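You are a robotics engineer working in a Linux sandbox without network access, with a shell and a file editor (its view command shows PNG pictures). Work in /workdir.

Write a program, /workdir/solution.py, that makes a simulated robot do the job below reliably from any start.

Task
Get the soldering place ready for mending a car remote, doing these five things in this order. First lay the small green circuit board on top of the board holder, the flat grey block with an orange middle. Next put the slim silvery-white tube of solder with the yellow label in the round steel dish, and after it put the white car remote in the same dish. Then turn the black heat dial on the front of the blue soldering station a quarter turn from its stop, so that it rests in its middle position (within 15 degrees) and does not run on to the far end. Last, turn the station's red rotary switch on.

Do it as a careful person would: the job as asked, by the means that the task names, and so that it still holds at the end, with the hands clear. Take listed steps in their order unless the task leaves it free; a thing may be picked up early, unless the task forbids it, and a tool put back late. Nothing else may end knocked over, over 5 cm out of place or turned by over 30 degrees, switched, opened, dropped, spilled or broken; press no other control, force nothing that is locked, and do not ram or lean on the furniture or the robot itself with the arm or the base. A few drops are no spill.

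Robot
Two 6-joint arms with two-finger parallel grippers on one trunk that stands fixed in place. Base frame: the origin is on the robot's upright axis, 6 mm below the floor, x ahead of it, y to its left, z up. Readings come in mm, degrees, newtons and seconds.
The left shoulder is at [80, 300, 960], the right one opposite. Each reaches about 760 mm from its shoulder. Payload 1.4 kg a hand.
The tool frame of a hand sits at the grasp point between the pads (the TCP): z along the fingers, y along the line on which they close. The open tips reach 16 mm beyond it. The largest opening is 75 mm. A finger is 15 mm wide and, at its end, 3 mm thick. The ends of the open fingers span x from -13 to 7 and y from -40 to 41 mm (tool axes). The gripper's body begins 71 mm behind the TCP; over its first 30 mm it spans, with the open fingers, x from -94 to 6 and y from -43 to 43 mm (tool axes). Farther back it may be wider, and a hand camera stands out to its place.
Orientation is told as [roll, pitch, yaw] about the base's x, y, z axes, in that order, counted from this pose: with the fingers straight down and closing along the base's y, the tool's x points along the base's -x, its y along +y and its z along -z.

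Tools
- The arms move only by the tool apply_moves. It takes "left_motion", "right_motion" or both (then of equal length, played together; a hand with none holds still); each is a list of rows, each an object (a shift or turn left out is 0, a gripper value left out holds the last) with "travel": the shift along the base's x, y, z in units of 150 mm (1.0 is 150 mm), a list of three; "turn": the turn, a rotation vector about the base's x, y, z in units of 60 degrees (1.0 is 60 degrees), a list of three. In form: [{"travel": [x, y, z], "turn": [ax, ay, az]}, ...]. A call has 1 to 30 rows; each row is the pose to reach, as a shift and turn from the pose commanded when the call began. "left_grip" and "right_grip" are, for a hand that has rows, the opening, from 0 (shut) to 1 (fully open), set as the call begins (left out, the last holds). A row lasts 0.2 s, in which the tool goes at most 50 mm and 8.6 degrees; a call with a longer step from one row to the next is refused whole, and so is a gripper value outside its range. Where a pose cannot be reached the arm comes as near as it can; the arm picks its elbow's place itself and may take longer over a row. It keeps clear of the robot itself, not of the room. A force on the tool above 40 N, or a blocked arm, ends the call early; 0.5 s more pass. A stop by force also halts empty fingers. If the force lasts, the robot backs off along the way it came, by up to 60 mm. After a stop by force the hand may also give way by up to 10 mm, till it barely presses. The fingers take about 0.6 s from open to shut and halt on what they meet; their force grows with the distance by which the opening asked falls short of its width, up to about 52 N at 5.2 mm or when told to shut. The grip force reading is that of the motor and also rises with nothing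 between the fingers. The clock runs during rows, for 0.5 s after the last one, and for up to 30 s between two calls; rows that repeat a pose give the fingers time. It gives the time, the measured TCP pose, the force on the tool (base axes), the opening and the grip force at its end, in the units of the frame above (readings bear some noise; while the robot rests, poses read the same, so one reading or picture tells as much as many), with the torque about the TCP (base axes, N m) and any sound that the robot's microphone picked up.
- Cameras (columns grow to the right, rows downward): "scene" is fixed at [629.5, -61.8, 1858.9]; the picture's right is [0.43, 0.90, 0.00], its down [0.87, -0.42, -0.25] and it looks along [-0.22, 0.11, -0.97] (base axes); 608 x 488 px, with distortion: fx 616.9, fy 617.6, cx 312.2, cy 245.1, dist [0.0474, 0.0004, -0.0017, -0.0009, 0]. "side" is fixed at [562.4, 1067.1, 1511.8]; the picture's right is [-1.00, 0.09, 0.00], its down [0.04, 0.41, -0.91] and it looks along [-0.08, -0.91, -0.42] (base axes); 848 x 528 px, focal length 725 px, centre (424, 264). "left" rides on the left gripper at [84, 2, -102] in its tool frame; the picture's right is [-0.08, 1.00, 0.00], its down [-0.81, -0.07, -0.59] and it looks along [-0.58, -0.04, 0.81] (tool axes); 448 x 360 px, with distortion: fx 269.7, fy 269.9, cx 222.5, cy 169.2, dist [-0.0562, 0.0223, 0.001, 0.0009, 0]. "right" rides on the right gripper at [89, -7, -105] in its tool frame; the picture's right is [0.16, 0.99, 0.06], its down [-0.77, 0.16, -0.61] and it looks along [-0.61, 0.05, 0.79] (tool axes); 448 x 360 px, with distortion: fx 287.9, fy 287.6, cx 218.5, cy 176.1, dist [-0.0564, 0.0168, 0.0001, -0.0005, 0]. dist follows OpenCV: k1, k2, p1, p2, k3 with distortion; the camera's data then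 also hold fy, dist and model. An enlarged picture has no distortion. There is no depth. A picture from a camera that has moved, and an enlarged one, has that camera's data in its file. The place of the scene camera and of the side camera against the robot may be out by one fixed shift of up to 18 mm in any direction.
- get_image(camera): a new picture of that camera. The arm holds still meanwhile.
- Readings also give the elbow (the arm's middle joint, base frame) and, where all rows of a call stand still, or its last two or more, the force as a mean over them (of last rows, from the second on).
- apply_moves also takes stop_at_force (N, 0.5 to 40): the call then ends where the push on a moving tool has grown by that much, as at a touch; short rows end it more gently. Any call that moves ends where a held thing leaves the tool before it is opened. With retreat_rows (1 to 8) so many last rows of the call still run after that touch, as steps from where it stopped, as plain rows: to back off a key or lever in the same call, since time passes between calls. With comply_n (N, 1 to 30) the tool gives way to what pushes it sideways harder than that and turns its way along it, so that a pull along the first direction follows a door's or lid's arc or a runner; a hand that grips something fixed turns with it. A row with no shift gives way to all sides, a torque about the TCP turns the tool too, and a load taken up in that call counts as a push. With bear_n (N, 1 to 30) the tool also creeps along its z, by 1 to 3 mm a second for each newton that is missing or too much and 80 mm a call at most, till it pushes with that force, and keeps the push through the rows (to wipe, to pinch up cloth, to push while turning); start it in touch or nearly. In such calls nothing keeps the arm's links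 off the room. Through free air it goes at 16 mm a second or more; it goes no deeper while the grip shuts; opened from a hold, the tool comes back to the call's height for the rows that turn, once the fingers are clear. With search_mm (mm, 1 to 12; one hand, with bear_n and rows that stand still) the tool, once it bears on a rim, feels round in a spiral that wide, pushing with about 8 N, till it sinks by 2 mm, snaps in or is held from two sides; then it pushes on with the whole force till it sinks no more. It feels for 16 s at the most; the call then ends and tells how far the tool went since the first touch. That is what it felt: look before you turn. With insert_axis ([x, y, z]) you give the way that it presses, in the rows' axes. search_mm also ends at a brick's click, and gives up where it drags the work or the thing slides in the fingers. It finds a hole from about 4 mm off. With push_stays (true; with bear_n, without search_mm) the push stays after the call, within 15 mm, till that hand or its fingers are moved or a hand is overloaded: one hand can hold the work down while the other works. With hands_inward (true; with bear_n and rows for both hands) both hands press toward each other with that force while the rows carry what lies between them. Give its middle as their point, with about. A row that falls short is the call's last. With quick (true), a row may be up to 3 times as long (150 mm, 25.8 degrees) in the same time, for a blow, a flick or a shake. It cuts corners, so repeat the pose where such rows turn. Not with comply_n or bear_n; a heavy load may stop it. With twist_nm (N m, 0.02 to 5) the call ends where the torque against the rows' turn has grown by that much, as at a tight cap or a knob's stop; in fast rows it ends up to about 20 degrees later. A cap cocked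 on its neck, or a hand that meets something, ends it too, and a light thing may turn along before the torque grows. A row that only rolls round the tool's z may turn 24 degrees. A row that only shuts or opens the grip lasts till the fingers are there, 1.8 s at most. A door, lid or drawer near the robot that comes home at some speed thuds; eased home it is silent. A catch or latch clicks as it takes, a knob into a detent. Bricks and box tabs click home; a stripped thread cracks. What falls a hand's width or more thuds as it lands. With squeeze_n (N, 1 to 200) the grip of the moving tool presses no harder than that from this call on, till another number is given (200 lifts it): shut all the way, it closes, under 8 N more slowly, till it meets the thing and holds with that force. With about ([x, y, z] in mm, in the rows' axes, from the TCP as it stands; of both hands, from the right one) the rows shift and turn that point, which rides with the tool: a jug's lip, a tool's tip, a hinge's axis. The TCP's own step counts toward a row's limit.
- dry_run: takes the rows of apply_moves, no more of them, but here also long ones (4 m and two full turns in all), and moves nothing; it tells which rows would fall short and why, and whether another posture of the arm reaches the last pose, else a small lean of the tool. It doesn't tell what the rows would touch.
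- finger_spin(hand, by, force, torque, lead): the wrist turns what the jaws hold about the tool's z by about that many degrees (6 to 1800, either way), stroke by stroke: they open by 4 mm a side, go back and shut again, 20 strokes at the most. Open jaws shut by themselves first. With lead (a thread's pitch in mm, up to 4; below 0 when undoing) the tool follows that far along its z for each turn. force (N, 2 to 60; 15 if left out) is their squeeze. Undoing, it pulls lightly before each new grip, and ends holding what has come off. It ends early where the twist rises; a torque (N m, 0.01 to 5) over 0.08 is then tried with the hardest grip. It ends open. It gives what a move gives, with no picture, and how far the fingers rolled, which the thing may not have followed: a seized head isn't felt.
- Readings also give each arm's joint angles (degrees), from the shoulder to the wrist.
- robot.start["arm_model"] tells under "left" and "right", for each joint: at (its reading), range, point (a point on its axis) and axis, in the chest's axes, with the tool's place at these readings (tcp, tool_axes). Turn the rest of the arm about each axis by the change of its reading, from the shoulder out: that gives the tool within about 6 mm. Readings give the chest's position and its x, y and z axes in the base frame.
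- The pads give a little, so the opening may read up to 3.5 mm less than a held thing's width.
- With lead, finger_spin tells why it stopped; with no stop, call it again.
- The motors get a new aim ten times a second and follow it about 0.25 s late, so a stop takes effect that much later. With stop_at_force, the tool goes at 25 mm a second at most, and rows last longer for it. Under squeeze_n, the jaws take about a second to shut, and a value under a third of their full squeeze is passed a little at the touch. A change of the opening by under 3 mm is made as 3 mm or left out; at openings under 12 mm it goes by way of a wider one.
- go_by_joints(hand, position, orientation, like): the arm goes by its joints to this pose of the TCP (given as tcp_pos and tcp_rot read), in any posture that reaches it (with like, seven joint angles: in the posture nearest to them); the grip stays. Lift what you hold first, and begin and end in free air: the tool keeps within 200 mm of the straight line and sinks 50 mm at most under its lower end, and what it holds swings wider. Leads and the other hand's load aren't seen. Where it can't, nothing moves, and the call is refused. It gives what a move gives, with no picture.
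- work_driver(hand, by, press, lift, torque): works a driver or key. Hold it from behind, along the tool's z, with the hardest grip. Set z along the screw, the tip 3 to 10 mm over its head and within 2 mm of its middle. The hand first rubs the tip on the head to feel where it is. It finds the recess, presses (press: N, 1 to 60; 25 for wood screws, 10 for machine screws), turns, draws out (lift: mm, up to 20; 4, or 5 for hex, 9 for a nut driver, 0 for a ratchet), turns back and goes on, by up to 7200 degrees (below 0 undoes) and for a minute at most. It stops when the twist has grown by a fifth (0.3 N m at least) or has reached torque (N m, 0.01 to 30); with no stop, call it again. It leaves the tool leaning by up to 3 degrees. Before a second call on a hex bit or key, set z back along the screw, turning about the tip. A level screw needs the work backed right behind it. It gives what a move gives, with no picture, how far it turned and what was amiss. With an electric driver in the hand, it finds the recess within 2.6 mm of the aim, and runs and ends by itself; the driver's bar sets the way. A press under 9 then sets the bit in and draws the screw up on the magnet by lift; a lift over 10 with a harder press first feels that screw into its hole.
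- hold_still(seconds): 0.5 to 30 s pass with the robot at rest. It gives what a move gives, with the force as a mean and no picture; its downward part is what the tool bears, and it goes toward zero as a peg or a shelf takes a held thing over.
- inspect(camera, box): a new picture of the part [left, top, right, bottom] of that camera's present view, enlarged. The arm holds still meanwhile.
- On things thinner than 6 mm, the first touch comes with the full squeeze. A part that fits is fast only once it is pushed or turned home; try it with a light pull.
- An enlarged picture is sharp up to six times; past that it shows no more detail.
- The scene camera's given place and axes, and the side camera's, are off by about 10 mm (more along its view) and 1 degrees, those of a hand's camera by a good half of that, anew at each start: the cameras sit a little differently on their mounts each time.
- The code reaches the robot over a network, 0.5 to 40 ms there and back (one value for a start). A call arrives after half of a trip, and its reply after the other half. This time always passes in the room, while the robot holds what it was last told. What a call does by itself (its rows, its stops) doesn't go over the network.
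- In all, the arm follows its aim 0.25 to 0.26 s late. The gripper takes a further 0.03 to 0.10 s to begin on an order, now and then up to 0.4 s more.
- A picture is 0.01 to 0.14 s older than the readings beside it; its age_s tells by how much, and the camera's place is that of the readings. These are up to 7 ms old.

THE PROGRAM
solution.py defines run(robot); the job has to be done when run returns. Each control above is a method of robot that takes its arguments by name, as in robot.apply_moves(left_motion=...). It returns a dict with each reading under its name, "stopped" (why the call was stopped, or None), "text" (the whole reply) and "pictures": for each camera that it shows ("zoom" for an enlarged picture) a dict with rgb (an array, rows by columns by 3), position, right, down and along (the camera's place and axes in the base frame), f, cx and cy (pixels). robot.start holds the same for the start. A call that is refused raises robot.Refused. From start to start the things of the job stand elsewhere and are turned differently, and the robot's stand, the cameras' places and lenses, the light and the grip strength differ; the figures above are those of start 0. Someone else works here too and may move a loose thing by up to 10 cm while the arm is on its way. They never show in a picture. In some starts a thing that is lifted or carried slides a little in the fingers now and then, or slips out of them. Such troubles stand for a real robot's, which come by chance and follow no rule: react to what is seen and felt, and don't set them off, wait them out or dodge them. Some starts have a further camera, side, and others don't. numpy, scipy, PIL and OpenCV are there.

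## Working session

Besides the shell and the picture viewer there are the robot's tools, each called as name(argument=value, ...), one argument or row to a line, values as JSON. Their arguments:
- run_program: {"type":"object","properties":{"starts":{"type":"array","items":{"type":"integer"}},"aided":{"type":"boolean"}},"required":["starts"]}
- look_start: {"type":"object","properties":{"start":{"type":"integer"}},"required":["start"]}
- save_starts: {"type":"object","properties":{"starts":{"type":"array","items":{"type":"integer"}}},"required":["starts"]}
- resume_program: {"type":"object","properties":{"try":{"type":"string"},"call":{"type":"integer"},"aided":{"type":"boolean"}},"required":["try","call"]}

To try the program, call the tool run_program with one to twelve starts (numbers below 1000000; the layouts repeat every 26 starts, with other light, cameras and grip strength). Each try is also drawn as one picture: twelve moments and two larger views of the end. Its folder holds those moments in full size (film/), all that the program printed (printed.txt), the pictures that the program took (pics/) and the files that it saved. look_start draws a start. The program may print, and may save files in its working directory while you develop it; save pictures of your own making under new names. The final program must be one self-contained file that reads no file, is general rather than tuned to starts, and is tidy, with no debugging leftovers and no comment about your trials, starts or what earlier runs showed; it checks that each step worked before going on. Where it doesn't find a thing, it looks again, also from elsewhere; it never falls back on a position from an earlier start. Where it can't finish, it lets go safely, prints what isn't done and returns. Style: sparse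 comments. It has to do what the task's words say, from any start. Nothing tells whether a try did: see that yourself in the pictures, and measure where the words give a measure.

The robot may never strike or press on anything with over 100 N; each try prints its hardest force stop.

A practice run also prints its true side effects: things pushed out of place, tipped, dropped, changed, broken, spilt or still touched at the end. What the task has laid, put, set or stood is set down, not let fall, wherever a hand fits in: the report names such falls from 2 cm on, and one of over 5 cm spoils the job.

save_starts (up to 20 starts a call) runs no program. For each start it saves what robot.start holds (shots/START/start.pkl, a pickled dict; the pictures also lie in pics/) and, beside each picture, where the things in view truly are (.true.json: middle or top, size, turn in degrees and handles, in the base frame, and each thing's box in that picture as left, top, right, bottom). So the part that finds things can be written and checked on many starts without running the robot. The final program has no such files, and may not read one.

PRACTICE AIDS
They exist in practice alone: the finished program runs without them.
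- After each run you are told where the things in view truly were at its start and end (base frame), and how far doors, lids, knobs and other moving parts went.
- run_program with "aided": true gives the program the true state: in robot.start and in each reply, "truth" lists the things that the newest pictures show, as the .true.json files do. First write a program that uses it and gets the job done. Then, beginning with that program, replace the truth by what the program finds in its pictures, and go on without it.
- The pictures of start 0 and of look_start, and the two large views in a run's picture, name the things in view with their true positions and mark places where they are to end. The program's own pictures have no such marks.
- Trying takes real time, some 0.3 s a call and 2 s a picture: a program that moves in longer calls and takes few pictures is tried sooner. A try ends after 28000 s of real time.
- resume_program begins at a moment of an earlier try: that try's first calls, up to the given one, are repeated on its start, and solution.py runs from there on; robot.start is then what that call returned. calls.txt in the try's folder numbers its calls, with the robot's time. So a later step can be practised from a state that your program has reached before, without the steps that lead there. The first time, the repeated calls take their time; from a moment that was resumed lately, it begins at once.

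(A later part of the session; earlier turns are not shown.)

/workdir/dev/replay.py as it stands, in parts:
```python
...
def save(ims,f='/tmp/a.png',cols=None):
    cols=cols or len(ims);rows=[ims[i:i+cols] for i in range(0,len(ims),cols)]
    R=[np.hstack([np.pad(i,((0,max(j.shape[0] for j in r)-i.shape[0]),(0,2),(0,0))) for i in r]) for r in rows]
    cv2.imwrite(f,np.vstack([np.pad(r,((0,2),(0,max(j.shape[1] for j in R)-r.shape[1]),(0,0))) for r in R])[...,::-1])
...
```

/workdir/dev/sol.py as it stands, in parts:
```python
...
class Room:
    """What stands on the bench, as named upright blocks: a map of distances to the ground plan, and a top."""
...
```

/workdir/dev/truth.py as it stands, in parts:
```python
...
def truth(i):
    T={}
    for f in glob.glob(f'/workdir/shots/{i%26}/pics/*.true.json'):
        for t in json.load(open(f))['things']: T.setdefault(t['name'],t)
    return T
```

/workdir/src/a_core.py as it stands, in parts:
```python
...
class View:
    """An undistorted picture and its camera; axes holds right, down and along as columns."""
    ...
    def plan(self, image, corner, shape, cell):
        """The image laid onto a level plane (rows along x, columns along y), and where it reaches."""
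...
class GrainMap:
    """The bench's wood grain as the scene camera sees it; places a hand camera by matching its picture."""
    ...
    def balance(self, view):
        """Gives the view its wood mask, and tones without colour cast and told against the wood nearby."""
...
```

```bash
cd /workdir && cat src/d_rig.py src/dev.py dev/mk.sh dev/replay.py dev/truth.py
```

```text
# ---------------------------------------------------------------- calibration

FINGERTIPS = np.array([[4.5, -38.7, 15.0], [4.5, 38.7, 15.0]])
SURVEY_POSES = [(440, 230, 0), (430, 330, -55), (520, 210, 25), (420, 70, 65), (560, 130, -15), (450, 170, -60)]


class Rig:
    """The robot with its arms and cameras in one calibrated frame."""

    SCENE_SPREAD = np.r_[9, 9, 22, [0.8] * 3, 9]
    ARM_SPREAD = np.r_[1.4, 1.2, 1.2, 2.2, 1.6, 1.6, [0.7] * 3, 5, 3.5, 6, [0.4] * 3]

    def __init__(self, robot):
        self.robot = robot
        self.arms = [Arm(robot, side) for side in SIDES]
        self.overview = View(robot.start["pictures"]["scene"])
        self.scene_fit = np.zeros(7)
        self.matches, self.tips = [], {}
        self.tiles, self.map = [], None

    @property
    def bench(self):
        return BENCH_GUESS + self.scene_fit[6]

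    def picture(self, camera, box=None):
        if box is None:
            return View(self.robot.get_image(camera=camera)["pictures"][camera])
        return View(self.robot.inspect(camera=camera, box=[int(edge) for edge in box])["pictures"]["zoom"], True)

    def scene_view(self, point=None, radius=0.0):
        scene = self.overview.moved(self.scene_fit)
        box = np.r_[0, 0, scene.size] if point is None else box_around(scene, point, radius)
        return self.map.balance(self.picture("scene", box).moved(self.scene_fit))

    def scene_tiles(self):
        size = self.overview.size
        corners = [size * start for start in itertools.product([0, 0.45], repeat=2)]
        return [self.picture("scene", np.r_[corner, corner + 0.55 * size]) for corner in corners]

    def mounted(self, arm, view):
        """The view, put where the arm's camera is now."""
        mount, view = arm.mount.moved(arm.fit[9:]), view.moved(np.zeros(6))
        point, axes = arm.pose()
        view.place, view.axes = point + axes @ mount.place, axes @ mount.axes
        return view

    def hand_view(self, arm, point=None, radius=0.0):
        box = None if point is None else box_around(self.mounted(arm, arm.mount), point, radius)
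        view = self.mounted(arm, self.picture(arm.side, box))
        view.hidden = finger_mask(view, arm, 2.0 if arm in self.tips else 7.0)
        return self.map.balance(view)

    def placed_view(self, arm):
        """A hand picture that also renews the arm's calibration where the grain can be matched."""
        view = self.hand_view(arm)
        placed = self.match(arm, view, False)
        if placed is None:
            return view
        self.adjust([arm], False)
        arm.shift = np.zeros(3)
        view, tool = self.mounted(arm, view), arm.pose()[0]
        arm.shift = np.clip(placed.place + placed.axes @ view.axes.T @ (tool - view.place) - tool, -2, 2)
        print('   shift', arm.shift.round(1))  #DEV
        return self.mounted(arm, view)

    def match(self, arm, view, wide):
        found = self.map.locate(view, wide)
        print('   match', arm.side, wide, np.round(getattr(self.map, 'last', 0), 2), found and np.r_[found[0].place - view.place, turn_between(view.axes, found[0].axes)].round(1))  #DEV
        if found is None:
            return None
        placed, points = found
        pixels = placed.project(points)
        tool = placed.axes @ view.axes.T @ (arm.pose()[0] - view.place)
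        wobbles = [np.r_[0.7 * axis, 0, 0, 0] for axis in np.eye(3)]
        wobbles += [np.r_[tool - turn(0.22 * axis) @ tool, 0.22 * axis] for axis in np.eye(3)]
        spread = np.array([(placed.moved(wobble).project(points) - pixels).ravel() for wobble in wobbles])
        weight = np.linalg.inv(np.linalg.cholesky(spread.T @ spread + 0.6 ** 2 * np.eye(pixels.size)))
        in_scene = self.overview.moved(self.scene_fit).project(points)
        self.matches.append((arm, arm.q, arm.reading, pixels, in_scene, weight))
        return placed

    def adjust(self, arms, with_scene):
        """Least squares over all matches for the arms' errors and, if asked, the scene camera and bench height."""
        def split(values):
            return (values[-7:] if with_scene else self.scene_fit), dict(zip(arms, values[:15 * len(arms)].reshape(-1, 15)))

        def errors(values):
            scene_fit, fits = split(values)
            scene = self.overview.moved(scene_fit)
            mounts = {arm: arm.mount.moved(fit[9:]) for arm, fit in fits.items()}
            parts = [scene_fit / self.SCENE_SPREAD] + [fit / self.ARM_SPREAD for fit in fits.values()]
            parts += [(mounts[arm].project(FINGERTIPS) - self.tips[arm]).ravel() / 0.5 for arm in arms if arm in self.tips]
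            for arm, q, reading, pixels, in_scene, weight in self.matches:
                if arm in fits:
                    point, axes = true_pose(arm.sign, fits[arm], q, *reading)
                    points = scene.on_level(in_scene, BENCH_GUESS + scene_fit[6])
                    error = weight @ (mounts[arm].project((points - point) @ axes) - pixels).ravel()
                    parts.append(error / (1 + error @ error / 60) ** 0.25)
            return np.concatenate(parts)

        start = np.concatenate([arm.fit for arm in arms] + [self.scene_fit] * with_scene)
        self.scene_fit, fits = split(least_squares(errors, start, method="lm", ftol=1e-5).x)
        for arm, fit in fits.items():
            arm.fit = fit

    def survey_poses(self, arm):
        for x, y, aside in SURVEY_POSES:
            point = np.array([x, y * arm.sign, self.bench + 120])
            axes = hand_axes(bearing(point - arm_base(arm.sign)) + aside * arm.sign, np.arange(5.0, 60, 2))
            usable = arm.reaches(point, axes, 10, 5)
            if usable.any():
                yield point, axes[usable.argmax()]

    def redraw_map(self):
        self.map = GrainMap([tile.moved(self.scene_fit) for tile in self.tiles], self.bench)

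    def calibrate(self):
        room = Room(self.bench)
        for arm in self.arms:
            arm.park(room)
        self.tiles = self.scene_tiles()
        self.redraw_map()
        room.read(self.scene_view(), [])
        for arm in self.arms:
            views, matched = [], 0
            for pose in self.survey_poses(arm):
                arm.travel(room, *pose, gap=FULL_GAP, margin=40)
                views.append(self.hand_view(arm))
                if (matched >= 2 and self.match(arm, views[-1], False)) or self.match(arm, views[-1], True):
                    matched += 1
                    self.adjust(self.arms, True)
                    self.redraw_map()
            arm.park(room)
            if matched < 2:
                raise Trouble(f"the {arm.side} hand's camera does not recognise the bench")
            tips = find_fingertips(views, arm.mount)
            if tips is not None:
                self.tips[arm] = tips
        self.adjust(self.arms, True)
        self.redraw_map()
        print('scene', self.scene_fit.round(2), 'bench', self.bench, *[a.fit.round(1).tolist() for a in self.arms])  #DEV


def box_around(view, point, radius):
    half = radius * view.lens[0, 0] / np.linalg.norm(point - view.place) / view.size[1]
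    half = view.size * np.clip(half, 0.085, 0.49)
    middle = np.clip(view.project(point), half, view.size - half)
    return np.r_[middle - half, middle + half]


def finger_mask(view, arm, margin):
    """The pixels that the fingers and their plate hide in their own camera."""
    point, axes = arm.pose()
    fingers, body = finger_balls(arm.gap), body_balls(arm.mount)
    levels = np.unique(fingers[:, 2])
    groups = [fingers[np.isin(fingers[:, 2], pair) & (side * fingers[:, 1] > 0)]
              for pair in zip(levels, levels[1:]) for side in (-1, 1)] + [body[body[:, 2] > -80]]
    ring = heading(np.arange(0.0, 360, 45)) @ view.axes.T
    mask = np.zeros(view.rgb.shape[:2], np.uint8)
    for balls in groups:
        rim = point + balls[:, None, :3] @ axes.T + (balls[:, None, 3:] + margin) * ring
        cv2.fillConvexPoly(mask, cv2.convexHull(np.round(view.project(rim.reshape(-1, 3))).astype(np.int32)), 1)
    return mask > 0


def find_fingertips(views, mount):
    """Pixels of the open fingers' ends, which stay dark in all views while the bench behind them changes."""
    bright = np.percentile([view.rgb[..., 0] / np.percentile(view.rgb[..., 0], 70) for view in views], 65, axis=0)
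    bright = cv2.resize(blur(bright, 0.5), None, fx=4, fy=4, interpolation=cv2.INTER_CUBIC)
    expected = mount.project(FINGERTIPS)
    outward = np.cross(np.r_[expected[1] - expected[0], 0], UP)[:2]
    outward /= np.linalg.norm(outward)
    pixels = (np.dstack(np.meshgrid(*map(np.arange, bright.shape[::-1]))) - 1.5) / 4
    tips = []
    for guess in expected:
        near = np.linalg.norm(pixels - guess + 15 * outward, axis=2) < 50
        finger = pixels[largest(near & morph(bright < np.percentile(bright[near], [2, 55]).mean(), cv2.MORPH_OPEN, 3))]
        tips.append(finger[finger @ outward > np.max(finger @ outward) - 3].mean(0))
    off = tips - expected
    print('   tips', off.round(1).tolist())  #DEV
    return np.array(tips) if np.abs(off).max() < 32 and abs((off[0] - off[1]) @ outward) < 5 else None




# DEV harness
import pickle, time
np.set_printoptions(suppress=True, linewidth=200, precision=2)
class Rec:
    def __init__(s, robot):
        s.r = robot; s.start = robot.start; s.Refused = robot.Refused; s.log = [('start', {}, robot.start)]
        s.truth = {t['name']: t for t in robot.start.get('truth', [])}
    def __getattr__(s, name):
        def call(**kw):
            o = getattr(s.r, name)(**kw)
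            s.log.append((name, pickle.loads(pickle.dumps(kw)), o))
            s.truth.update({t['name']: t for t in o.get('truth') or []})
            extra = [l for l in o['text'].split('\n') if not l.startswith(('left_', 'right_', 'time', 'chest', 'stops so far', 'stopped in')) and 'joints allow' not in l]
            if name not in ('inspect', 'get_image') and (extra or o['stopped']): print('  !!', len(s.log) - 1, name, o['stopped'], extra)
            return o
        return call
class _P(pickle.Pickler):
    def persistent_id(s, o):
        if isinstance(o, Rec): return 'ROBOT'
        n = getattr(o, '__name__', None) if callable(o) else None
        if isinstance(n, str) and globals().get(n) is o and getattr(o, '__module__', None) == Rec.__module__: return n
def checkpoint(robot, state, tag=''):
    print('checkpoint', tag, len(robot.log) - 1)
    _P(open(f'ckpt_{tag}.pkl', 'wb')).dump(state)
def restore(robot, path):
    class U(pickle.Unpickler):
        def persistent_load(s, n): return robot if n == 'ROBOT' else globals()[n]
    return U(open(path, 'rb')).load()
_main = globals().get('experiment') or run
def run(robot):
    rec = Rec(robot); t0 = time.process_time()
    try: _main(rec)
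    finally:
        pickle.dump(rec.log, open('log.pkl', 'wb')); print('cpu', round(time.process_time() - t0))
        print('\n' * 3000)
#!/bin/bash
# mk.sh [experiment file]: dev build;  mk.sh final: clean build
cd /workdir
cat src/[a-z]_*.py > dev/sol.py
if [ "$1" = final ]; then grep -v '#DEV' dev/sol.py > solution.py; else cat dev/sol.py $1 src/dev.py > solution.py; fi
python3 -m py_compile solution.py; rm -rf __pycache__
import pickle,numpy as np,io,contextlib
from sol import *
np.set_printoptions(suppress=True,linewidth=200,precision=2)
class Replay:
    Refused=KeyError
    def __init__(s,run):
        s.log=pickle.load(open(f'/workdir/runs/{run}/log.pkl','rb'));s.start=s.log[0][2];s.i=0
    def __getattr__(s,name):
        def call(**kw):
            s.i+=1
            if s.log[s.i][0]!=name: raise RuntimeError(f'replay diverged at {s.i}: {name} vs {s.log[s.i][0]}')
            return s.log[s.i][2]
        return call
def views(run,scene_fit,fits):
    """every picture of a run with its calibrated camera"""
    r=Replay(run);rig=Rig(r);rig.scene_fit=scene_fit
    for a,f in zip(rig.arms,fits): a.fit=f
    out=[]
    for i,(n,kw,o) in enumerate(r.log):
        if 'left_tcp_pos' in o:
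            for a in rig.arms: a.read(o)
        if n in('get_image','inspect'):
            c=kw['camera'];v=View(list(o['pictures'].values())[0])
            if c=='scene': v=v.moved(scene_fit)
            elif c!='side': v=rig.mounted(rig.arms[c=='right'],v)
            v.cam=c;v.i=i;v.zoom=n=='inspect';v.poses=[a.pose() for a in rig.arms];v.gaps=[a.gap for a in rig.arms];v.truth={t['name']:t for t in o.get('truth') or []}
            out.append(v)
    return rig,out
def rect(v,o,ex,ey,x0,x1,y0,y1,s,step=10):
    H=v.lens@v.axes.T@np.c_[ex/s,ey/s,o+x0*ex+y0*ey-v.place]
    im=cv2.warpPerspective(v.rgb,H,(int((x1-x0)*s),int((y1-y0)*s)),flags=cv2.INTER_LINEAR|cv2.WARP_INVERSE_MAP)
    im=np.clip(im*1.7,0,255).astype(np.uint8);g=im.copy()
    for x in range(int(np.ceil(x0/step))*step,x1,step):
        cv2.line(g,(int((x-x0)*s),0),(int((x-x0)*s),9999),(255,255,0) if x else (255,0,0));cv2.putText(im,str(x),(int((x-x0)*s),10),0,.33,(255,255,255))
    for y in range(int(np.ceil(y0/step))*step,y1,step):
        cv2.line(g,(0,int((y-y0)*s)),(9999,int((y-y0)*s)),(255,255,0) if y else (255,0,0));cv2.putText(im,str(y),(0,int((y-y0)*s)),0,.33,(255,255,255))
    return cv2.addWeighted(im,.75,g,.25,0)
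def save(ims,f='/tmp/a.png',cols=None):
    cols=cols or len(ims);rows=[ims[i:i+cols] for i in range(0,len(ims),cols)]
    R=[np.hstack([np.pad(i,((0,max(j.shape[0] for j in r)-i.shape[0]),(0,2),(0,0))) for i in r]) for r in rows]
    cv2.imwrite(f,np.vstack([np.pad(r,((0,2),(0,max(j.shape[1] for j in R)-r.shape[1]),(0,0))) for r in R])[...,::-1])
def restore(run,tag):
    import sol
    class U(pickle.Unpickler):
        def persistent_load(s,n): return None if n=='ROBOT' else getattr(sol,n)
    return U(open(f'/workdir/runs/{run}/ckpt_{tag}.pkl','rb')).load()
import json,glob
def truth(i):
    T={}
    for f in glob.glob(f'/workdir/shots/{i%26}/pics/*.true.json'):
        for t in json.load(open(f))['things']: T.setdefault(t['name'],t)
    return T
```

```bash
cd /workdir && cat src/e_vision.py
```

```text
# ---------------------------------------------------------------- finding things

def ramp(*values):
    """Soft 'and' of conditions, each given as a signed margin: from -1 (no) to 1 (yes)."""
    return np.clip(np.minimum.reduce(values), -1, 1)


def is_green(tone):
    return ramp((-tone[..., 1] - 0.18) / 0.12, (tone[..., 2] - 0.05) / 0.08)


def is_orange(tone):
    return ramp((tone[..., 1] - 0.3) / 0.08, (tone[..., 2] - 0.27) / 0.1)


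def is_red(tone):
    return ramp((tone[..., 1] - 0.5) / 0.15, (tone[..., 1] - tone[..., 2] - 0.45) / 0.15)


def is_blue(tone):
    return ramp((-tone[..., 1] - tone[..., 2] - 0.25) / 0.1, (-tone[..., 2] - 0.03) / 0.05)


def is_yellow(tone):
    return ramp((tone[..., 2] - tone[..., 1] - 0.22) / 0.07, (tone[..., 0] + 0.25) / 0.15, (0.2 - np.abs(tone[..., 1])) / 0.07)


def is_grey(tone):
    return ramp((0.21 - np.abs(tone[..., 1] + tone[..., 2])) / 0.07, (0.25 - np.abs(tone[..., 1])) / 0.07)


def is_white(tone):
    grey = ramp(is_grey(tone), (tone[..., 0] + 0.4) / 0.15)
    return np.where(grey > 0, grey * np.clip(0.35 + 2 * tone[..., 0], 0.35, 1), grey)


def is_bright(tone):
    return ramp(is_grey(tone) + 0.5, (tone[..., 0] - 0.22) / 0.1)


class Evidence:
    """Per-pixel votes for a colour, summed quickly within outlines."""

    def __init__(self, votes):
        self.sums = np.cumsum(np.pad(votes, ((0, 0), (1, 1))), 1)

    def spans(self, pixels, rows):
        start = cv2.convexHull(pixels.astype(np.float32))[:, 0]
        edge = np.roll(start, 1, 0) - start
        share = (rows[:, None] - start[:, 1]) / (edge[:, 1] + 1e-6)
        crossing, hit = start[:, 0] + share * edge[:, 0], (share >= 0) & (share <= 1)
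        return np.where(hit, crossing, 1e9).min(1), np.where(hit, crossing, -1e9).max(1)

    def total(self, rows, left, right):
        ends = np.clip(np.array([left, np.maximum(left, right)]) + 0.5, 0, self.sums.shape[1] - 2)
        whole, part = ends.astype(int), ends % 1
        sums = self.sums[rows, whole] * (1 - part) + self.sums[rows, whole + 1] * part
        return float(np.sum(sums[1] - sums[0]))

    def within(self, first, second=None):
        """The votes in the convex hull of some pixels, or in the union of two such hulls."""
        heights = first[:, 1] if second is None else np.r_[first[:, 1], second[:, 1]]
        rows = np.arange(max(int(heights.min()), 0), min(int(heights.max()) + 1, len(self.sums)))
        one = self.spans(first, rows)
        if second is None:
            return self.total(rows, *one)
        two = self.spans(second, rows)
        both = np.maximum(one[0], two[0]), np.minimum(one[1], two[1])
        return self.total(rows, *one) + self.total(rows, *two) - self.total(rows, *both)


def hull_area(pixels):
    return cv2.contourArea(cv2.convexHull(pixels.astype(np.float32)))


def climb(score, start, steps):
    for scale in (1.0, 0.4):
        options = {"initial_simplex": np.r_[[start], start + scale * np.diag(steps)], "xatol": 0.05, "fatol": np.inf}
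        start = minimize(lambda values: -score(values), start, method="Nelder-Mead", options=options).x
    return start


Fit = namedtuple("Fit", "quality foot yaw size")


class Thing:
    """A loose thing as an upright rounded box whose coloured part reaches from low to high above its foot."""

    name, usual_size, corner, low, high, height = "", (0, 0), 0, 0, 0, 0
    hollow = False

    def __init__(self):
        self.size, self.foot, self.yaw = np.array(self.usual_size, float), None, 0.0

    def colour(self, tone):
        return is_white(tone)

    def core(self, tone):
        return self.colour(tone)

    def resized(self, change):
        return np.abs(self.size + change)

    def outline(self, foot, yaw, size, margin=0.0, heights=None):
        arc = heading(np.linspace(0, 90, 9 if self.corner > 20 else 4) + np.arange(0, 360, 90)[:, None])
        radius = min(self.corner, size.min() / 2)
        ring = (np.sign(arc.mean(1, keepdims=True)) * np.r_[size / 2 - radius, 0] + (radius + margin) * arc).reshape(-1, 3)
        return foot + np.concatenate([ring + z * UP for z in heights or (self.low, self.high)]) @ about("z", yaw).T

    def hull(self):
        return self.outline(self.foot, self.yaw, self.size, heights=(0, self.height))

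    def candidates(self, view, level):
        """Places and headings of patches that have this thing's colour and size."""
        corner = np.r_[GrainMap.CORNER, level + self.high]
        votes, inside = view.plan(np.where(view.hidden, -1, self.core(view.tone)).astype(np.float32), corner, GrainMap.SHAPE, 1.0)
        mask = morph(ndimage.binary_fill_holes(morph(inside & (votes > 0), cv2.MORPH_CLOSE, 3)), cv2.MORPH_OPEN, 3)
        for contour in cv2.findContours(mask.astype(np.uint8), cv2.RETR_EXTERNAL, cv2.CHAIN_APPROX_NONE)[0]:
            middle, size, yaw = cv2.minAreaRect(contour[..., ::-1].copy())
            if np.all(np.abs(np.sort(size)[::-1] - self.usual_size) < 7 + 0.17 * np.array(self.usual_size)):
                yield np.r_[corner[:2] + middle, level], yaw + 90 * (size[1] > size[0])

    def fit(self, view, foot, yaw, sized=False):
        """Fits the silhouette near a guess; gives how well it stands out (up to 1), foot, heading and size."""
        votes, shown = self.colour(view.tone), 1.0 - view.hidden
        holes, _ = ndimage.label((votes <= 0) & ~view.hidden)
        small = np.bincount(holes.ravel()) < 0.5 * hull_area(view.project(self.outline(foot, yaw, self.size)))
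        votes = np.where((holes > 0) & small[holes] & ~morph(view.wood, cv2.MORPH_OPEN, 4), 1, votes)
        evidence, agree, seen = Evidence(votes * shown), Evidence((votes > 0) * shown), Evidence(shown)
        alike = Evidence(((votes > 0) | (is_blue(view.tone) > 0)) * shown)

        def unpack(values):
            return foot + np.r_[values[:2], 0], yaw + values[2], self.resized(values[3:]) if sized else self.size

        best = unpack(climb(lambda values: evidence.within(view.project(self.outline(*unpack(values)))),
                            np.zeros(3 + 2 * sized), [3, 3, 4] + [2, 2] * sized))
        inner, outer = view.project(self.outline(*best)), view.project(self.outline(*best, margin=7))
        if seen.within(inner) < 0.3 * hull_area(inner) + 1 or np.any(np.abs(best[2] / self.usual_size - 1) > 0.3):
            return Fit(0.0, *best)
        around = (alike.within(outer) - alike.within(inner)) / (seen.within(outer) - seen.within(inner) + 1)
        return Fit(agree.within(inner) / seen.within(inner) - 0.5 * around, *best)

    def search(self, view, level):
        return [self.fit(view, *candidate) for candidate in self.candidates(view, level)]

    def adopt(self, *fits):
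        """Takes the best of some fits as where the thing is; False if none is good."""
        best = max(fits, key=lambda fit: fit.quality, default=None)
        print('   fit', self.name, *[np.round(v, 2) for v in best or ()], best and self.foot is not None and (best.foot - self.foot).round(1))  #DEV
        if best is None or best.quality < 0.68:
            return False
        self.foot, self.yaw, self.size = best.foot, self.yaw + wrap(best.yaw - self.yaw, 180), best.size
        return True


class Board(Thing):
    name, usual_size, corner, low, high, height = "circuit board", (44, 26), 5, 0, 1.8, 3
    banks, tip_height = [0], 0.0

    def colour(self, tone):
        return is_green(tone)


class Holder(Thing):
    """Found by its orange tray."""

    name, usual_size, corner, low, high, height = "board holder", (56, 39), 1, 18.5, 22, 24

    def colour(self, tone):
        return is_orange(tone)

    def hull(self):
        return self.outline(self.foot, self.yaw, self.size * [1.82, 2.12], heights=(0, self.height))


class Tube(Thing):
    """Its heading points to the end from which the solder wire sticks out."""

    name, usual_size, corner, low, high, height = "solder tube", (80, 16), 3, 1, 15, 16
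    banks, tip_height, wire = [-21, -14, -7, 0, 7, 14, 21], 2.0, 35.0

    def colour(self, tone):
        return np.maximum(is_white(tone), is_yellow(tone))

    def core(self, tone):
        return np.maximum(is_bright(tone), is_yellow(tone))

    def hull(self):
        return np.r_[super().hull(), [self.foot + (self.size[0] / 2 + self.wire) * heading(self.yaw)]]

    def face_wire(self, view):
        logs = np.log(blur(view.rgb, 0.6) + 4)
        along, across = np.meshgrid(np.arange(6, self.wire - 5), np.arange(-5, 5.1, 0.25), indexing="ij")
        strip = np.dstack([along + self.size[0] / 2, across, 0 * along + self.height / 2])
        ridges = []
        for yaw in (self.yaw, self.yaw + 180):
            pixels = view.project(self.foot + strip @ about("z", yaw).T).astype(np.float32)
            profile = np.median(cv2.remap(logs, pixels, None, cv2.INTER_LINEAR), 0)
            ridge = profile[6:-6] - (profile[:-12] + profile[12:]) / 2
            ridges.append(np.max(np.abs(ridge.mean(1)) + 2 * (ridge[:, 2] - ridge[:, 0])
                                 - np.abs(profile[:-12] - profile[12:]).max(1)))
        self.yaw += 180 * (ridges[1] > ridges[0])
        print('   wire', np.round(ridges, 2), round(wrap(self.yaw)))  #DEV


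class Remote(Thing):
    name, usual_size, corner, low, high, height = "car remote", (65, 34), 12, 2, 12, 14
    banks, tip_height = [-8, 0, 8], 1.5

    def core(self, tone):
        return is_bright(tone)


class Dish(Thing):
    name, usual_size, corner, low, high, height = "steel dish", (150, 150), 90, 43, 43, 48
    hollow, floor = True, 3.0

    def colour(self, tone):
        return is_grey(tone)

    def resized(self, change):
        return self.size + change[0]

    def candidates(self, view, level):
        corner, shape = np.r_[GrainMap.CORNER, level + self.high], tuple(n // 3 for n in GrainMap.SHAPE)
        steel = np.where(view.hidden, 0.5, (is_grey(view.tone) > 0) * np.clip(2 * view.tone[..., 0] + 2, 0, 1))
        steel, inside = view.plan(blur(steel, 1.5), corner, shape, 3.0)
        radius = 3 * np.hypot(*np.mgrid[-32:33, -32:33]) - self.size[0] / 2
        middle, ring = radius < -4, (radius > 5) & (radius < 20)
        score = cv2.filter2D(np.where(inside, steel, 0.5), -1, middle / middle.sum() - ring / ring.sum())
        if score.max() > 0.4:
            yield np.r_[corner[:2] + 3 * np.array(np.unravel_index(score.argmax(), shape)), level], 0.0


class Knob:
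    """A disc with a fin and a white mark. Axes: x into the panel, y to the left, z up; angles run clockwise."""

    DISC, FRONT = 9.0, 24.0

    def __init__(self, name, aside, radius, fin, mark):
        self.name, self.middle, self.angle = name, np.array([0.0, aside, 0.0]), 0.0
        self.thickness, self.length = fin
        ring = about("x", np.arange(0.0, 360, 15))[..., 2]
        self.disc = np.concatenate([(radius - cut) * ring - [out, 0, 0] for out, cut in ((0, 0), (self.DISC - 1, 0), (self.DISC, 1))])
        self.fin = np.concatenate([box_corners([-out], *np.outer(np.array(fin) / 2 - cut, [-1, 1]))
                                   for out, cut in ((self.DISC, 0.3), (self.FRONT - 1.3, 0.3), (self.FRONT, 1.3))])
        self.mark = box_corners([-self.FRONT - 0.3], [-1, 1], mark)

    def votes(self, view, body, marks, origin, yaw, angle):
        """Votes for the knob's body and for its mark, in pixels."""
        disc_, fin, mark = (view.project(origin + (self.middle + part @ about("x", angle).T) @ about("z", yaw).T)
                            for part in (self.disc, self.fin, self.mark))
        return body.within(disc_, fin) + 5 * marks.within(mark)


class Station:
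    """The soldering station; its origin lies where the dial's axis meets the front panel."""

    name, hollow, KNOB_HEIGHT = "soldering station", False, 30.0
    BODY = np.r_[box_corners([0, 120], [-80, 22], [-24, 74]), box_corners([6, 114], [-86, 28], [-24, 74]),
                 box_corners([6, 114], [-80, 22], [80])]
    DISPLAY = box_corners([0], [-68.5, 11.5], [32, 62])

    def __init__(self):
        self.dial = Knob("heat dial", 0.0, 11.7, (7.3, 22.0), (2, 10))
        self.switch = Knob("red switch", -58.0, 15.3, (8.0, 30.0), (3, 13))
        self.knobs = [self.dial, self.switch]
        self.origin, self.yaw = None, 0.0

    def point(self, local):
        return self.origin + np.asarray(local, float) @ about("z", self.yaw).T

    def hull(self):
        return self.point(box_corners([-Knob.FRONT, 120], [-87, 29], [-self.KNOB_HEIGHT, 80]))

    def spot(self, view, level):
        """Places the station roughly by a red patch beside a blue one; False if there is none."""
        corner = np.r_[GrainMap.CORNER, level + self.KNOB_HEIGHT]
        colours = np.dstack([is_red(view.tone), is_blue(view.tone)]).astype(np.float32)
        votes, inside = view.plan(colours, corner, GrainMap.SHAPE, 1.0)
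        score = blur(inside & (votes[..., 0] > 0), 10) * np.minimum(blur(inside & (votes[..., 1] > 0), 30), 0.05) / 0.05
        if score.max() < 0.25:
            return False
        self.origin = corner + np.r_[np.unravel_index(score.argmax(), score.shape), 0] + [10, 0, 0] - self.switch.middle
        return True

    def evidence(self, view):
        tone, shown = view.tone, 1.0 - view.hidden
        light, blue = np.log(blur(view.rgb[..., 1], 0.7) + 4), is_blue(tone)
        light -= np.median(light[blue >= min(blue.max(), 0.5)])
        pale = ramp((light - 0.3) / 0.15, (0.08 - tone[..., 1]) / 0.06, -blue)
        black = ramp(-blue, (0.22 - tone[..., 1] - tone[..., 2]) / 0.08, (-0.05 - light) / 0.2)
        scale = view.lens[0, 0] / np.linalg.norm(self.origin - view.place)
        marks = ramp((cv2.morphologyEx(light, cv2.MORPH_TOPHAT, disc(2.2 * scale)) - 0.5) / 0.2)
        votes = {self.dial: 0.35 * black, self.switch: is_red(tone), "marks": marks,
                 "display": np.where(blue > 0, -blue, np.maximum(pale, 0)), "body": np.maximum(blue, 0) - view.wood}
        return {part: Evidence(vote * shown) for part, vote in votes.items()}

    def score(self, view, evidence, origin, yaw, angles):
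        total = sum(knob.votes(view, evidence[knob], evidence["marks"], origin, yaw, angle)
                    for knob, angle in zip(self.knobs, angles))
        if (origin - view.place) @ heading(yaw) > 0:
            total += 0.5 * evidence["display"].within(view.project(origin + self.DISPLAY @ about("z", yaw).T))
        return total

    def place(self, view):
        """A first fit of the whole body, with the knobs taken to be at their usual height."""
        evidence, switch = self.evidence(view), self.point(self.switch.middle)

        def unpack(values):
            return switch + np.r_[values[:2], 0] - about("z", values[2]) @ self.switch.middle, values[2]

        def score(values):
            origin, yaw = unpack(values)
            body = evidence["body"].within(view.project(origin + self.BODY @ about("z", yaw).T))
            return self.score(view, evidence, origin, yaw, [knob.angle for knob in self.knobs]) + 0.3 * body

        start = max(box_corners([-6, 0, 6], [-6, 0, 6], range(-40, 41, 5)), key=score)
        self.origin, self.yaw = unpack(climb(score, start, [2, 2, 2]))

    def refine(self, view, reach=6.0):
        """Fits place and knob angles to a near view of the panel; False if the panel does not show in it."""
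        evidence = self.evidence(view)

        def score(values):
            return self.score(view, evidence, self.origin + values[:3], self.yaw + values[3], values[4:])

        steps = np.linspace(-reach, reach, 5)
        best = max(box_corners(steps, steps, [-4, 0, 4], [0], *[[knob.angle] for knob in self.knobs]), key=score)
        for _ in range(2):
            best[:4] = climb(lambda values: score(np.r_[values, best[4:]]), best[:4], [1.5] * 4)
            for k, knob in enumerate(self.knobs):
                best[4 + k] = max(np.arange(-6.0, 190, 4), key=lambda angle: knob.votes(
                    view, evidence[knob], evidence["marks"], self.origin + best[:3], self.yaw + best[3], angle))
            best = climb(score, best, [0.7] * 4 + [4, 4])
        print('   station moved by', best.round(1))  #DEV
        self.origin, self.yaw = self.origin + best[:3], self.yaw + best[3]
        return best[4:]
```

View /workdir/start0/pics/000_scene.png

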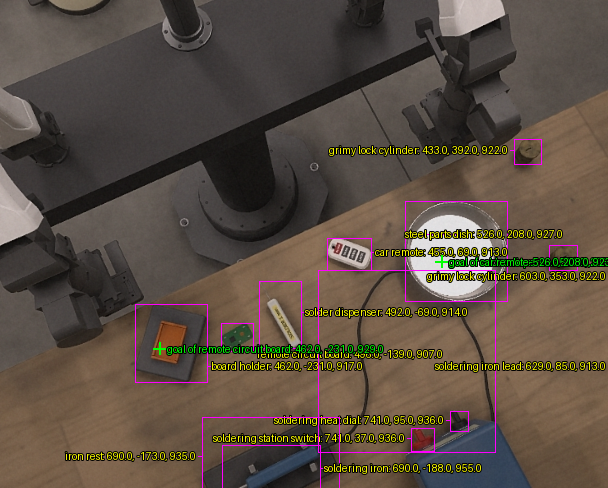

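```bash
cd /workdir && cat dev/e3.py dev/k3.py dev/v7.py; ls shots | wc -l; ls shots/0 shots/0/pics; ls runs/010_start20
```

```text
def fork(head,lean,yaw,ang):
    F=about('z',yaw)@about('x',ang);R=hand_axes(head,lean,ang);z=R[:,2]
    n,u=F[:,1],F[:,2]
    y1=n-z*(z@n);y2=np.cross(u,z);y=y1/np.linalg.norm(y1)+y2/np.linalg.norm(y2);y/=np.linalg.norm(y)
    return np.c_[np.cross(y,z),y,z]
def experiment(robot):
    rig=restore(robot,'/workdir/runs/007_start20/ckpt_a.pkl');L,R=rig.arms;T=robot.truth
    L.lags=np.array([JOINT_LAG,-JOINT_LAG]);L.shift=np.zeros(3)
    o=np.array([715,107,927.8]);F=about('z',5.)
    p,A=L.pose();L.glide((p+[-30,0,60],A))
    for name,y in(('soldering heat dial',0),('soldering station switch',-58)):
        G=o+F@[-19.5,y,0];hd,ln=2,58
        def P(a,back=0):
            A=fork(hd,ln,5.,a);return G-(9.5+back)*A[:,2],A
        def show(tag,a):
            rig.hand_view(L,G,45);p,A=L.pose()
            print(tag,a,'knob',T[name]['now'],'gap',L.gap,'dev',(p+9.5*A[:,2]-G).round(1),turn_between(P(a)[1],A).round(1),'F',L.force,robot.log[-2][2].get('left_torque'),robot.log[-2][2].get('left_finger_force'))
        print(L.joints(*P(0)),L.joints(*P(90)))
        L.swing(*P(0,60),gap=22);L.glide(P(0,15));L.glide(P(0),step=6);show('at',0)
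        L.grip(0,6,squeeze_n=15);show('shut',0)
        for a in(15,30):L.glide(P(a),step=5);show('roll',a)
        L.grip(22);show('open',30);L.grip(0,6)
        for a in(45,60):L.glide(P(a),step=5);show('roll',a)
        L.grip(22);show('open',60);L.grip(0,6)
        for a in(75,90):L.glide(P(a),step=5);show('roll',a)
        L.grip(24);show('open',90)
        L.glide(P(90,40));show('back',90)
from k2 import *
PS,AL=np.meshgrid(np.arange(-40,41,5.),np.arange(12,49,1.5),indexing='ij')
def poses(ang,ends):
    z=hand_axes(PS,90-AL)[...,2];F=about('x',ang);n,u=F[:,1],F[:,2]
    y=unit(unit(n-z*(z@n)[...,None])+unit(np.cross(u,z)));A=np.stack([np.cross(y,z),y,z],-1)
    half=13 if ends else 6
    deep=np.maximum(-7*A[...,0,0],6*A[...,0,0])+half*np.abs(y[...,0])
    tip=np.array([-19.5,0,0])+z*((8-deep)/z[...,0])[...,None]+(0 if ends else 2.5)*u
    return tip-16*z,A,np.degrees(np.arcsin(y[...,0])),np.degrees(np.arcsin(-A[...,0,0]))
SH=np.array([[0,0,0]]+[r*heading(a) for r in(15,30,42,60,80,100) for a in range(0,360,30)])
def feas(arm,room,o,yaw,angs,ends):
    F=about('z',yaw);reach=None
    for a in angs:
        p,A,t,s=poses(a,ends);p=o+p@F.T;A=F@A
        ok=arm.reaches(p,A,1.5,2)&(np.abs(t)<(21 if ends else 33 if a>20 else 24))&(s<43)&(s>-25)
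        if not ok.any(): return np.zeros(len(SH),bool)
        m,r=hand_balls(arm,p[ok],A[ok],24);m,r=m[:,r>6],r[r>6]
        c=(room.distance(m,('steel parts dish','station','car remote','solder dispenser','remote circuit board'))-r).min(1)>3.5
        g=np.zeros((len(SH),)+PS.shape,bool);m=m[c];ok[ok]=c
        low=(m[...,2]-r<room.dish[2]+8).any(0);m,r=m[:,low],r[low]
        for k,sh in enumerate(SH):
            d=np.maximum(np.linalg.norm(m[...,:2]-(room.dish+sh)[:2],axis=-1)-75,0)
            g[k][ok]=(np.hypot(d,np.maximum(m[...,2]-room.dish[2],0))-r).min(1,initial=99)>6
        reach=g if reach is None else g&ndimage.maximum_filter(reach,(1,3,5))
    return reach.any((1,2))
for i in map(int,sys.argv[1:]):
    arms,room,o,yaw,T=setup(i);F=about('z',yaw);t=T['steel parts dish'];room.dish=np.r_[t['centre'][:2],t['foot_top_z'][1]]
    out=[[],[]];way=unit(np.r_[(arm_base(1)-o)[:2],0])
    for pull in range(0,101,10):
        oo=o+pull*way;room.put('station',room.draw(oo+np.array([[a,b,0] for a in(-24,120) for b in(-88,30)])@F.T),110)
        free=room.distance((room.dish+SH)*[1,1,0]+[0,0,room.bench+3],('bench','steel parts dish','car remote','solder dispenser','remote circuit board'))>80;free[0]=True
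        fl=[np.any([feas(a,room,oo+F@[0,y,0],yaw,range(10,71,10),0) for a in arms],0) for y in(0,-58)]
        en=[np.any([feas(a,room,oo+F@[0,y,0],yaw,range(-85,-34,10),1) for a in arms],0) for y in(0,-58)]
        for k,ok in enumerate([fl[0]&fl[1]&free,(fl[0]|en[0])&(fl[1]|en[1])&free]):
            if ok.any():
                r=round(np.linalg.norm(SH[ok.argmax()]))
                if not out[k] or r<out[k][-1][1]: out[k].append((pull,r))
        if out[0] and out[0][-1][1]==0: break
    print(i,o.round()[:2],'dish',(room.dish-o)[:2].round(),'flat',out[0],'both',out[1],flush=True)
from replay import *
import json,sys
from truth import truth
N=['remote circuit board','board holder','solder dispenser','car remote','steel parts dish'];ims=[]
for i in map(int,sys.argv[2:]):
    s=pickle.load(open(f'../shots/{i}/start.pkl','rb'));v=View(s['pictures']['scene'],True);T=truth(i);z=T['board holder']['foot_top_z'][0]
    mp=GrainMap([v],z);mp.balance(v);o=f'{i} ';E=[];K=[]
    for th,n in zip([Board(),Holder(),Tube(),Remote(),Dish()],N):
        fits=th.search(v,z)
        fits.sort(key=lambda f:-f[0]);c=np.array(T[n]['centre'])-(17.5*heading(T[n]['yaw']) if 'disp' in n else 0)
        if not fits: o+='| NONE ';continue
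        f=fits[0];e=(f[1]-c)[:2];E.append(e);th.foot,th.yaw=f.foot,f.yaw;K.append(th)
        o+=f"| {f[0]:.2f}{'*' if len(fits)>1 and fits[1][0]>.6 else ''} {np.linalg.norm(e-E[0]):.0f} {'' if 'dish' in n else int(wrap(f[2]-T[n]['yaw'],180))} "
    st=Station()
    if st.spot(v,z):
        st.place(v);K.append(st);d=T['soldering heat dial'];o+=f"| {((st.origin-d['pivot'])[:2]-np.median(E,0)).round()} {st.yaw-bearing(d['axis']):.0f}"
    print(o)
    r=Room(z);r.read(v,K);im,_=v.plan(v.rgb,np.r_[r.CORNER,z],r.SHAPE,2.)
    for n,(d,t) in r.blocks.items(): im[np.abs(d)<3.5]={'small things':(0,255,0),'large things':(255,255,0),'machines':(255,0,0)}.get(n,(0,255,255))
    ims.append(cv2.resize(im[70:,60:-60],None,fx=.6,fy=.6,interpolation=cv2.INTER_AREA))
save(ims[:12],sys.argv[1],4)
36
shots/0:
pics
start.pkl

shots/0/pics:
000_left.json
000_left.png
000_left.true.json
000_right.json
000_right.png
000_right.true.json
000_scene.json
000_scene.png
000_scene.true.json
000_side.json
000_side.png
000_side.true.json
calls.txt
film
film.png
log.pkl
pics
printed.txt
solution.py
```

```bash
cd /workdir/dev && cat > v11.py <<'E'
from replay import *
import json,sys,glob
from truth import truth
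ims=[]
for i in map(int,sys.argv[2:]):
    s=pickle.load(open(f'../shots/{i}/start.pkl','rb'));v=View(s['pictures']['scene'],True);T=truth(i);z=T['board holder']['foot_top_z'][0]
    mp=GrainMap([v],z);mp.balance(v);r=Room(z)
    im,_=v.plan(v.rgb,np.r_[r.CORNER,z],r.SHAPE,2.)
    t=v.tone-np.median(v.tone[v.wood],0)
    show=np.dstack([np.clip(-t[...,0]/.6,0,1),np.clip((t[...,2]-t[...,1])/.2,0,1),np.clip(np.hypot(t[...,1],t[...,2])/.28,0,1)])
    im2,_=v.plan((show*255).astype(np.uint8),np.r_[r.CORNER,z],r.SHAPE,2.)
    ims+=[cv2.resize(k[100:,100:-20],None,fx=.7,fy=.7,interpolation=cv2.INTER_AREA) for k in(im,im2)]
save(ims,sys.argv[1],4)
N={}
for i in range(26):
    for f in glob.glob(f'/workdir/shots/{i}/pics/*.true.json'):
        for t in json.load(open(f))['things']: N.setdefault(t['name'],[]).append(t['centre'])
for n,c in N.items(): print(n,len(c),np.min(c,0),np.max(c,0))
E
python3 v11.py /tmp/a.png 0 1 4 7 9 12 15 18
```

```text
remote circuit board 104 [ 379. -289.  892.] [597.  50. 910.]
board holder 104 [ 397. -408.  901.] [ 639. -144.  919.]
solder dispenser 104 [ 433. -215.  899.] [669. 105. 916.]
steel parts dish 104 [424. -30. 913.] [667. 284. 931.]
car remote 104 [ 382. -116.  898.] [499. 230. 915.]
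soldering heat dial 104 [691.  -8. 921.] [804. 246. 938.]
soldering station switch 104 [688. -66. 921.] [804. 188. 938.]
grimy lock cylinder 204 [412. 219. 907.] [676. 535. 924.]
service bench pliers drawer 104 [ 481. -419.  780.] [ 653. -186.  797.]
service bench drivers drawer 104 [482. 325. 780.] [656. 557. 797.]
ultrasonic start key 40 [449. 444. 962.] [573. 643. 976.]
soldering iron lead 88 [572. -21. 898.] [689. 222. 915.]
iron rest 84 [ 660. -251.  920.] [766. -51. 937.]
soldering iron 80 [ 659. -266.  940.] [767. -66. 957.]
drill press guard 20 [ 469. -833.  997.] [ 710. -596. 1013.]
drill press chuck 12 [ 525. -766. 1115.] [ 557. -689. 1128.]
drill press switch 4 [ 466. -760. 1262.] [ 466. -760. 1262.]
ultrasonic cleaner lid 24 [ 559.  529. 1046.] [ 722.  664. 1062.]
sponge 12 [391. 697. 912.] [508. 809. 924.]
drill press feed 4 [ 551. -749. 1165.] [ 551. -749. 1165.]
```

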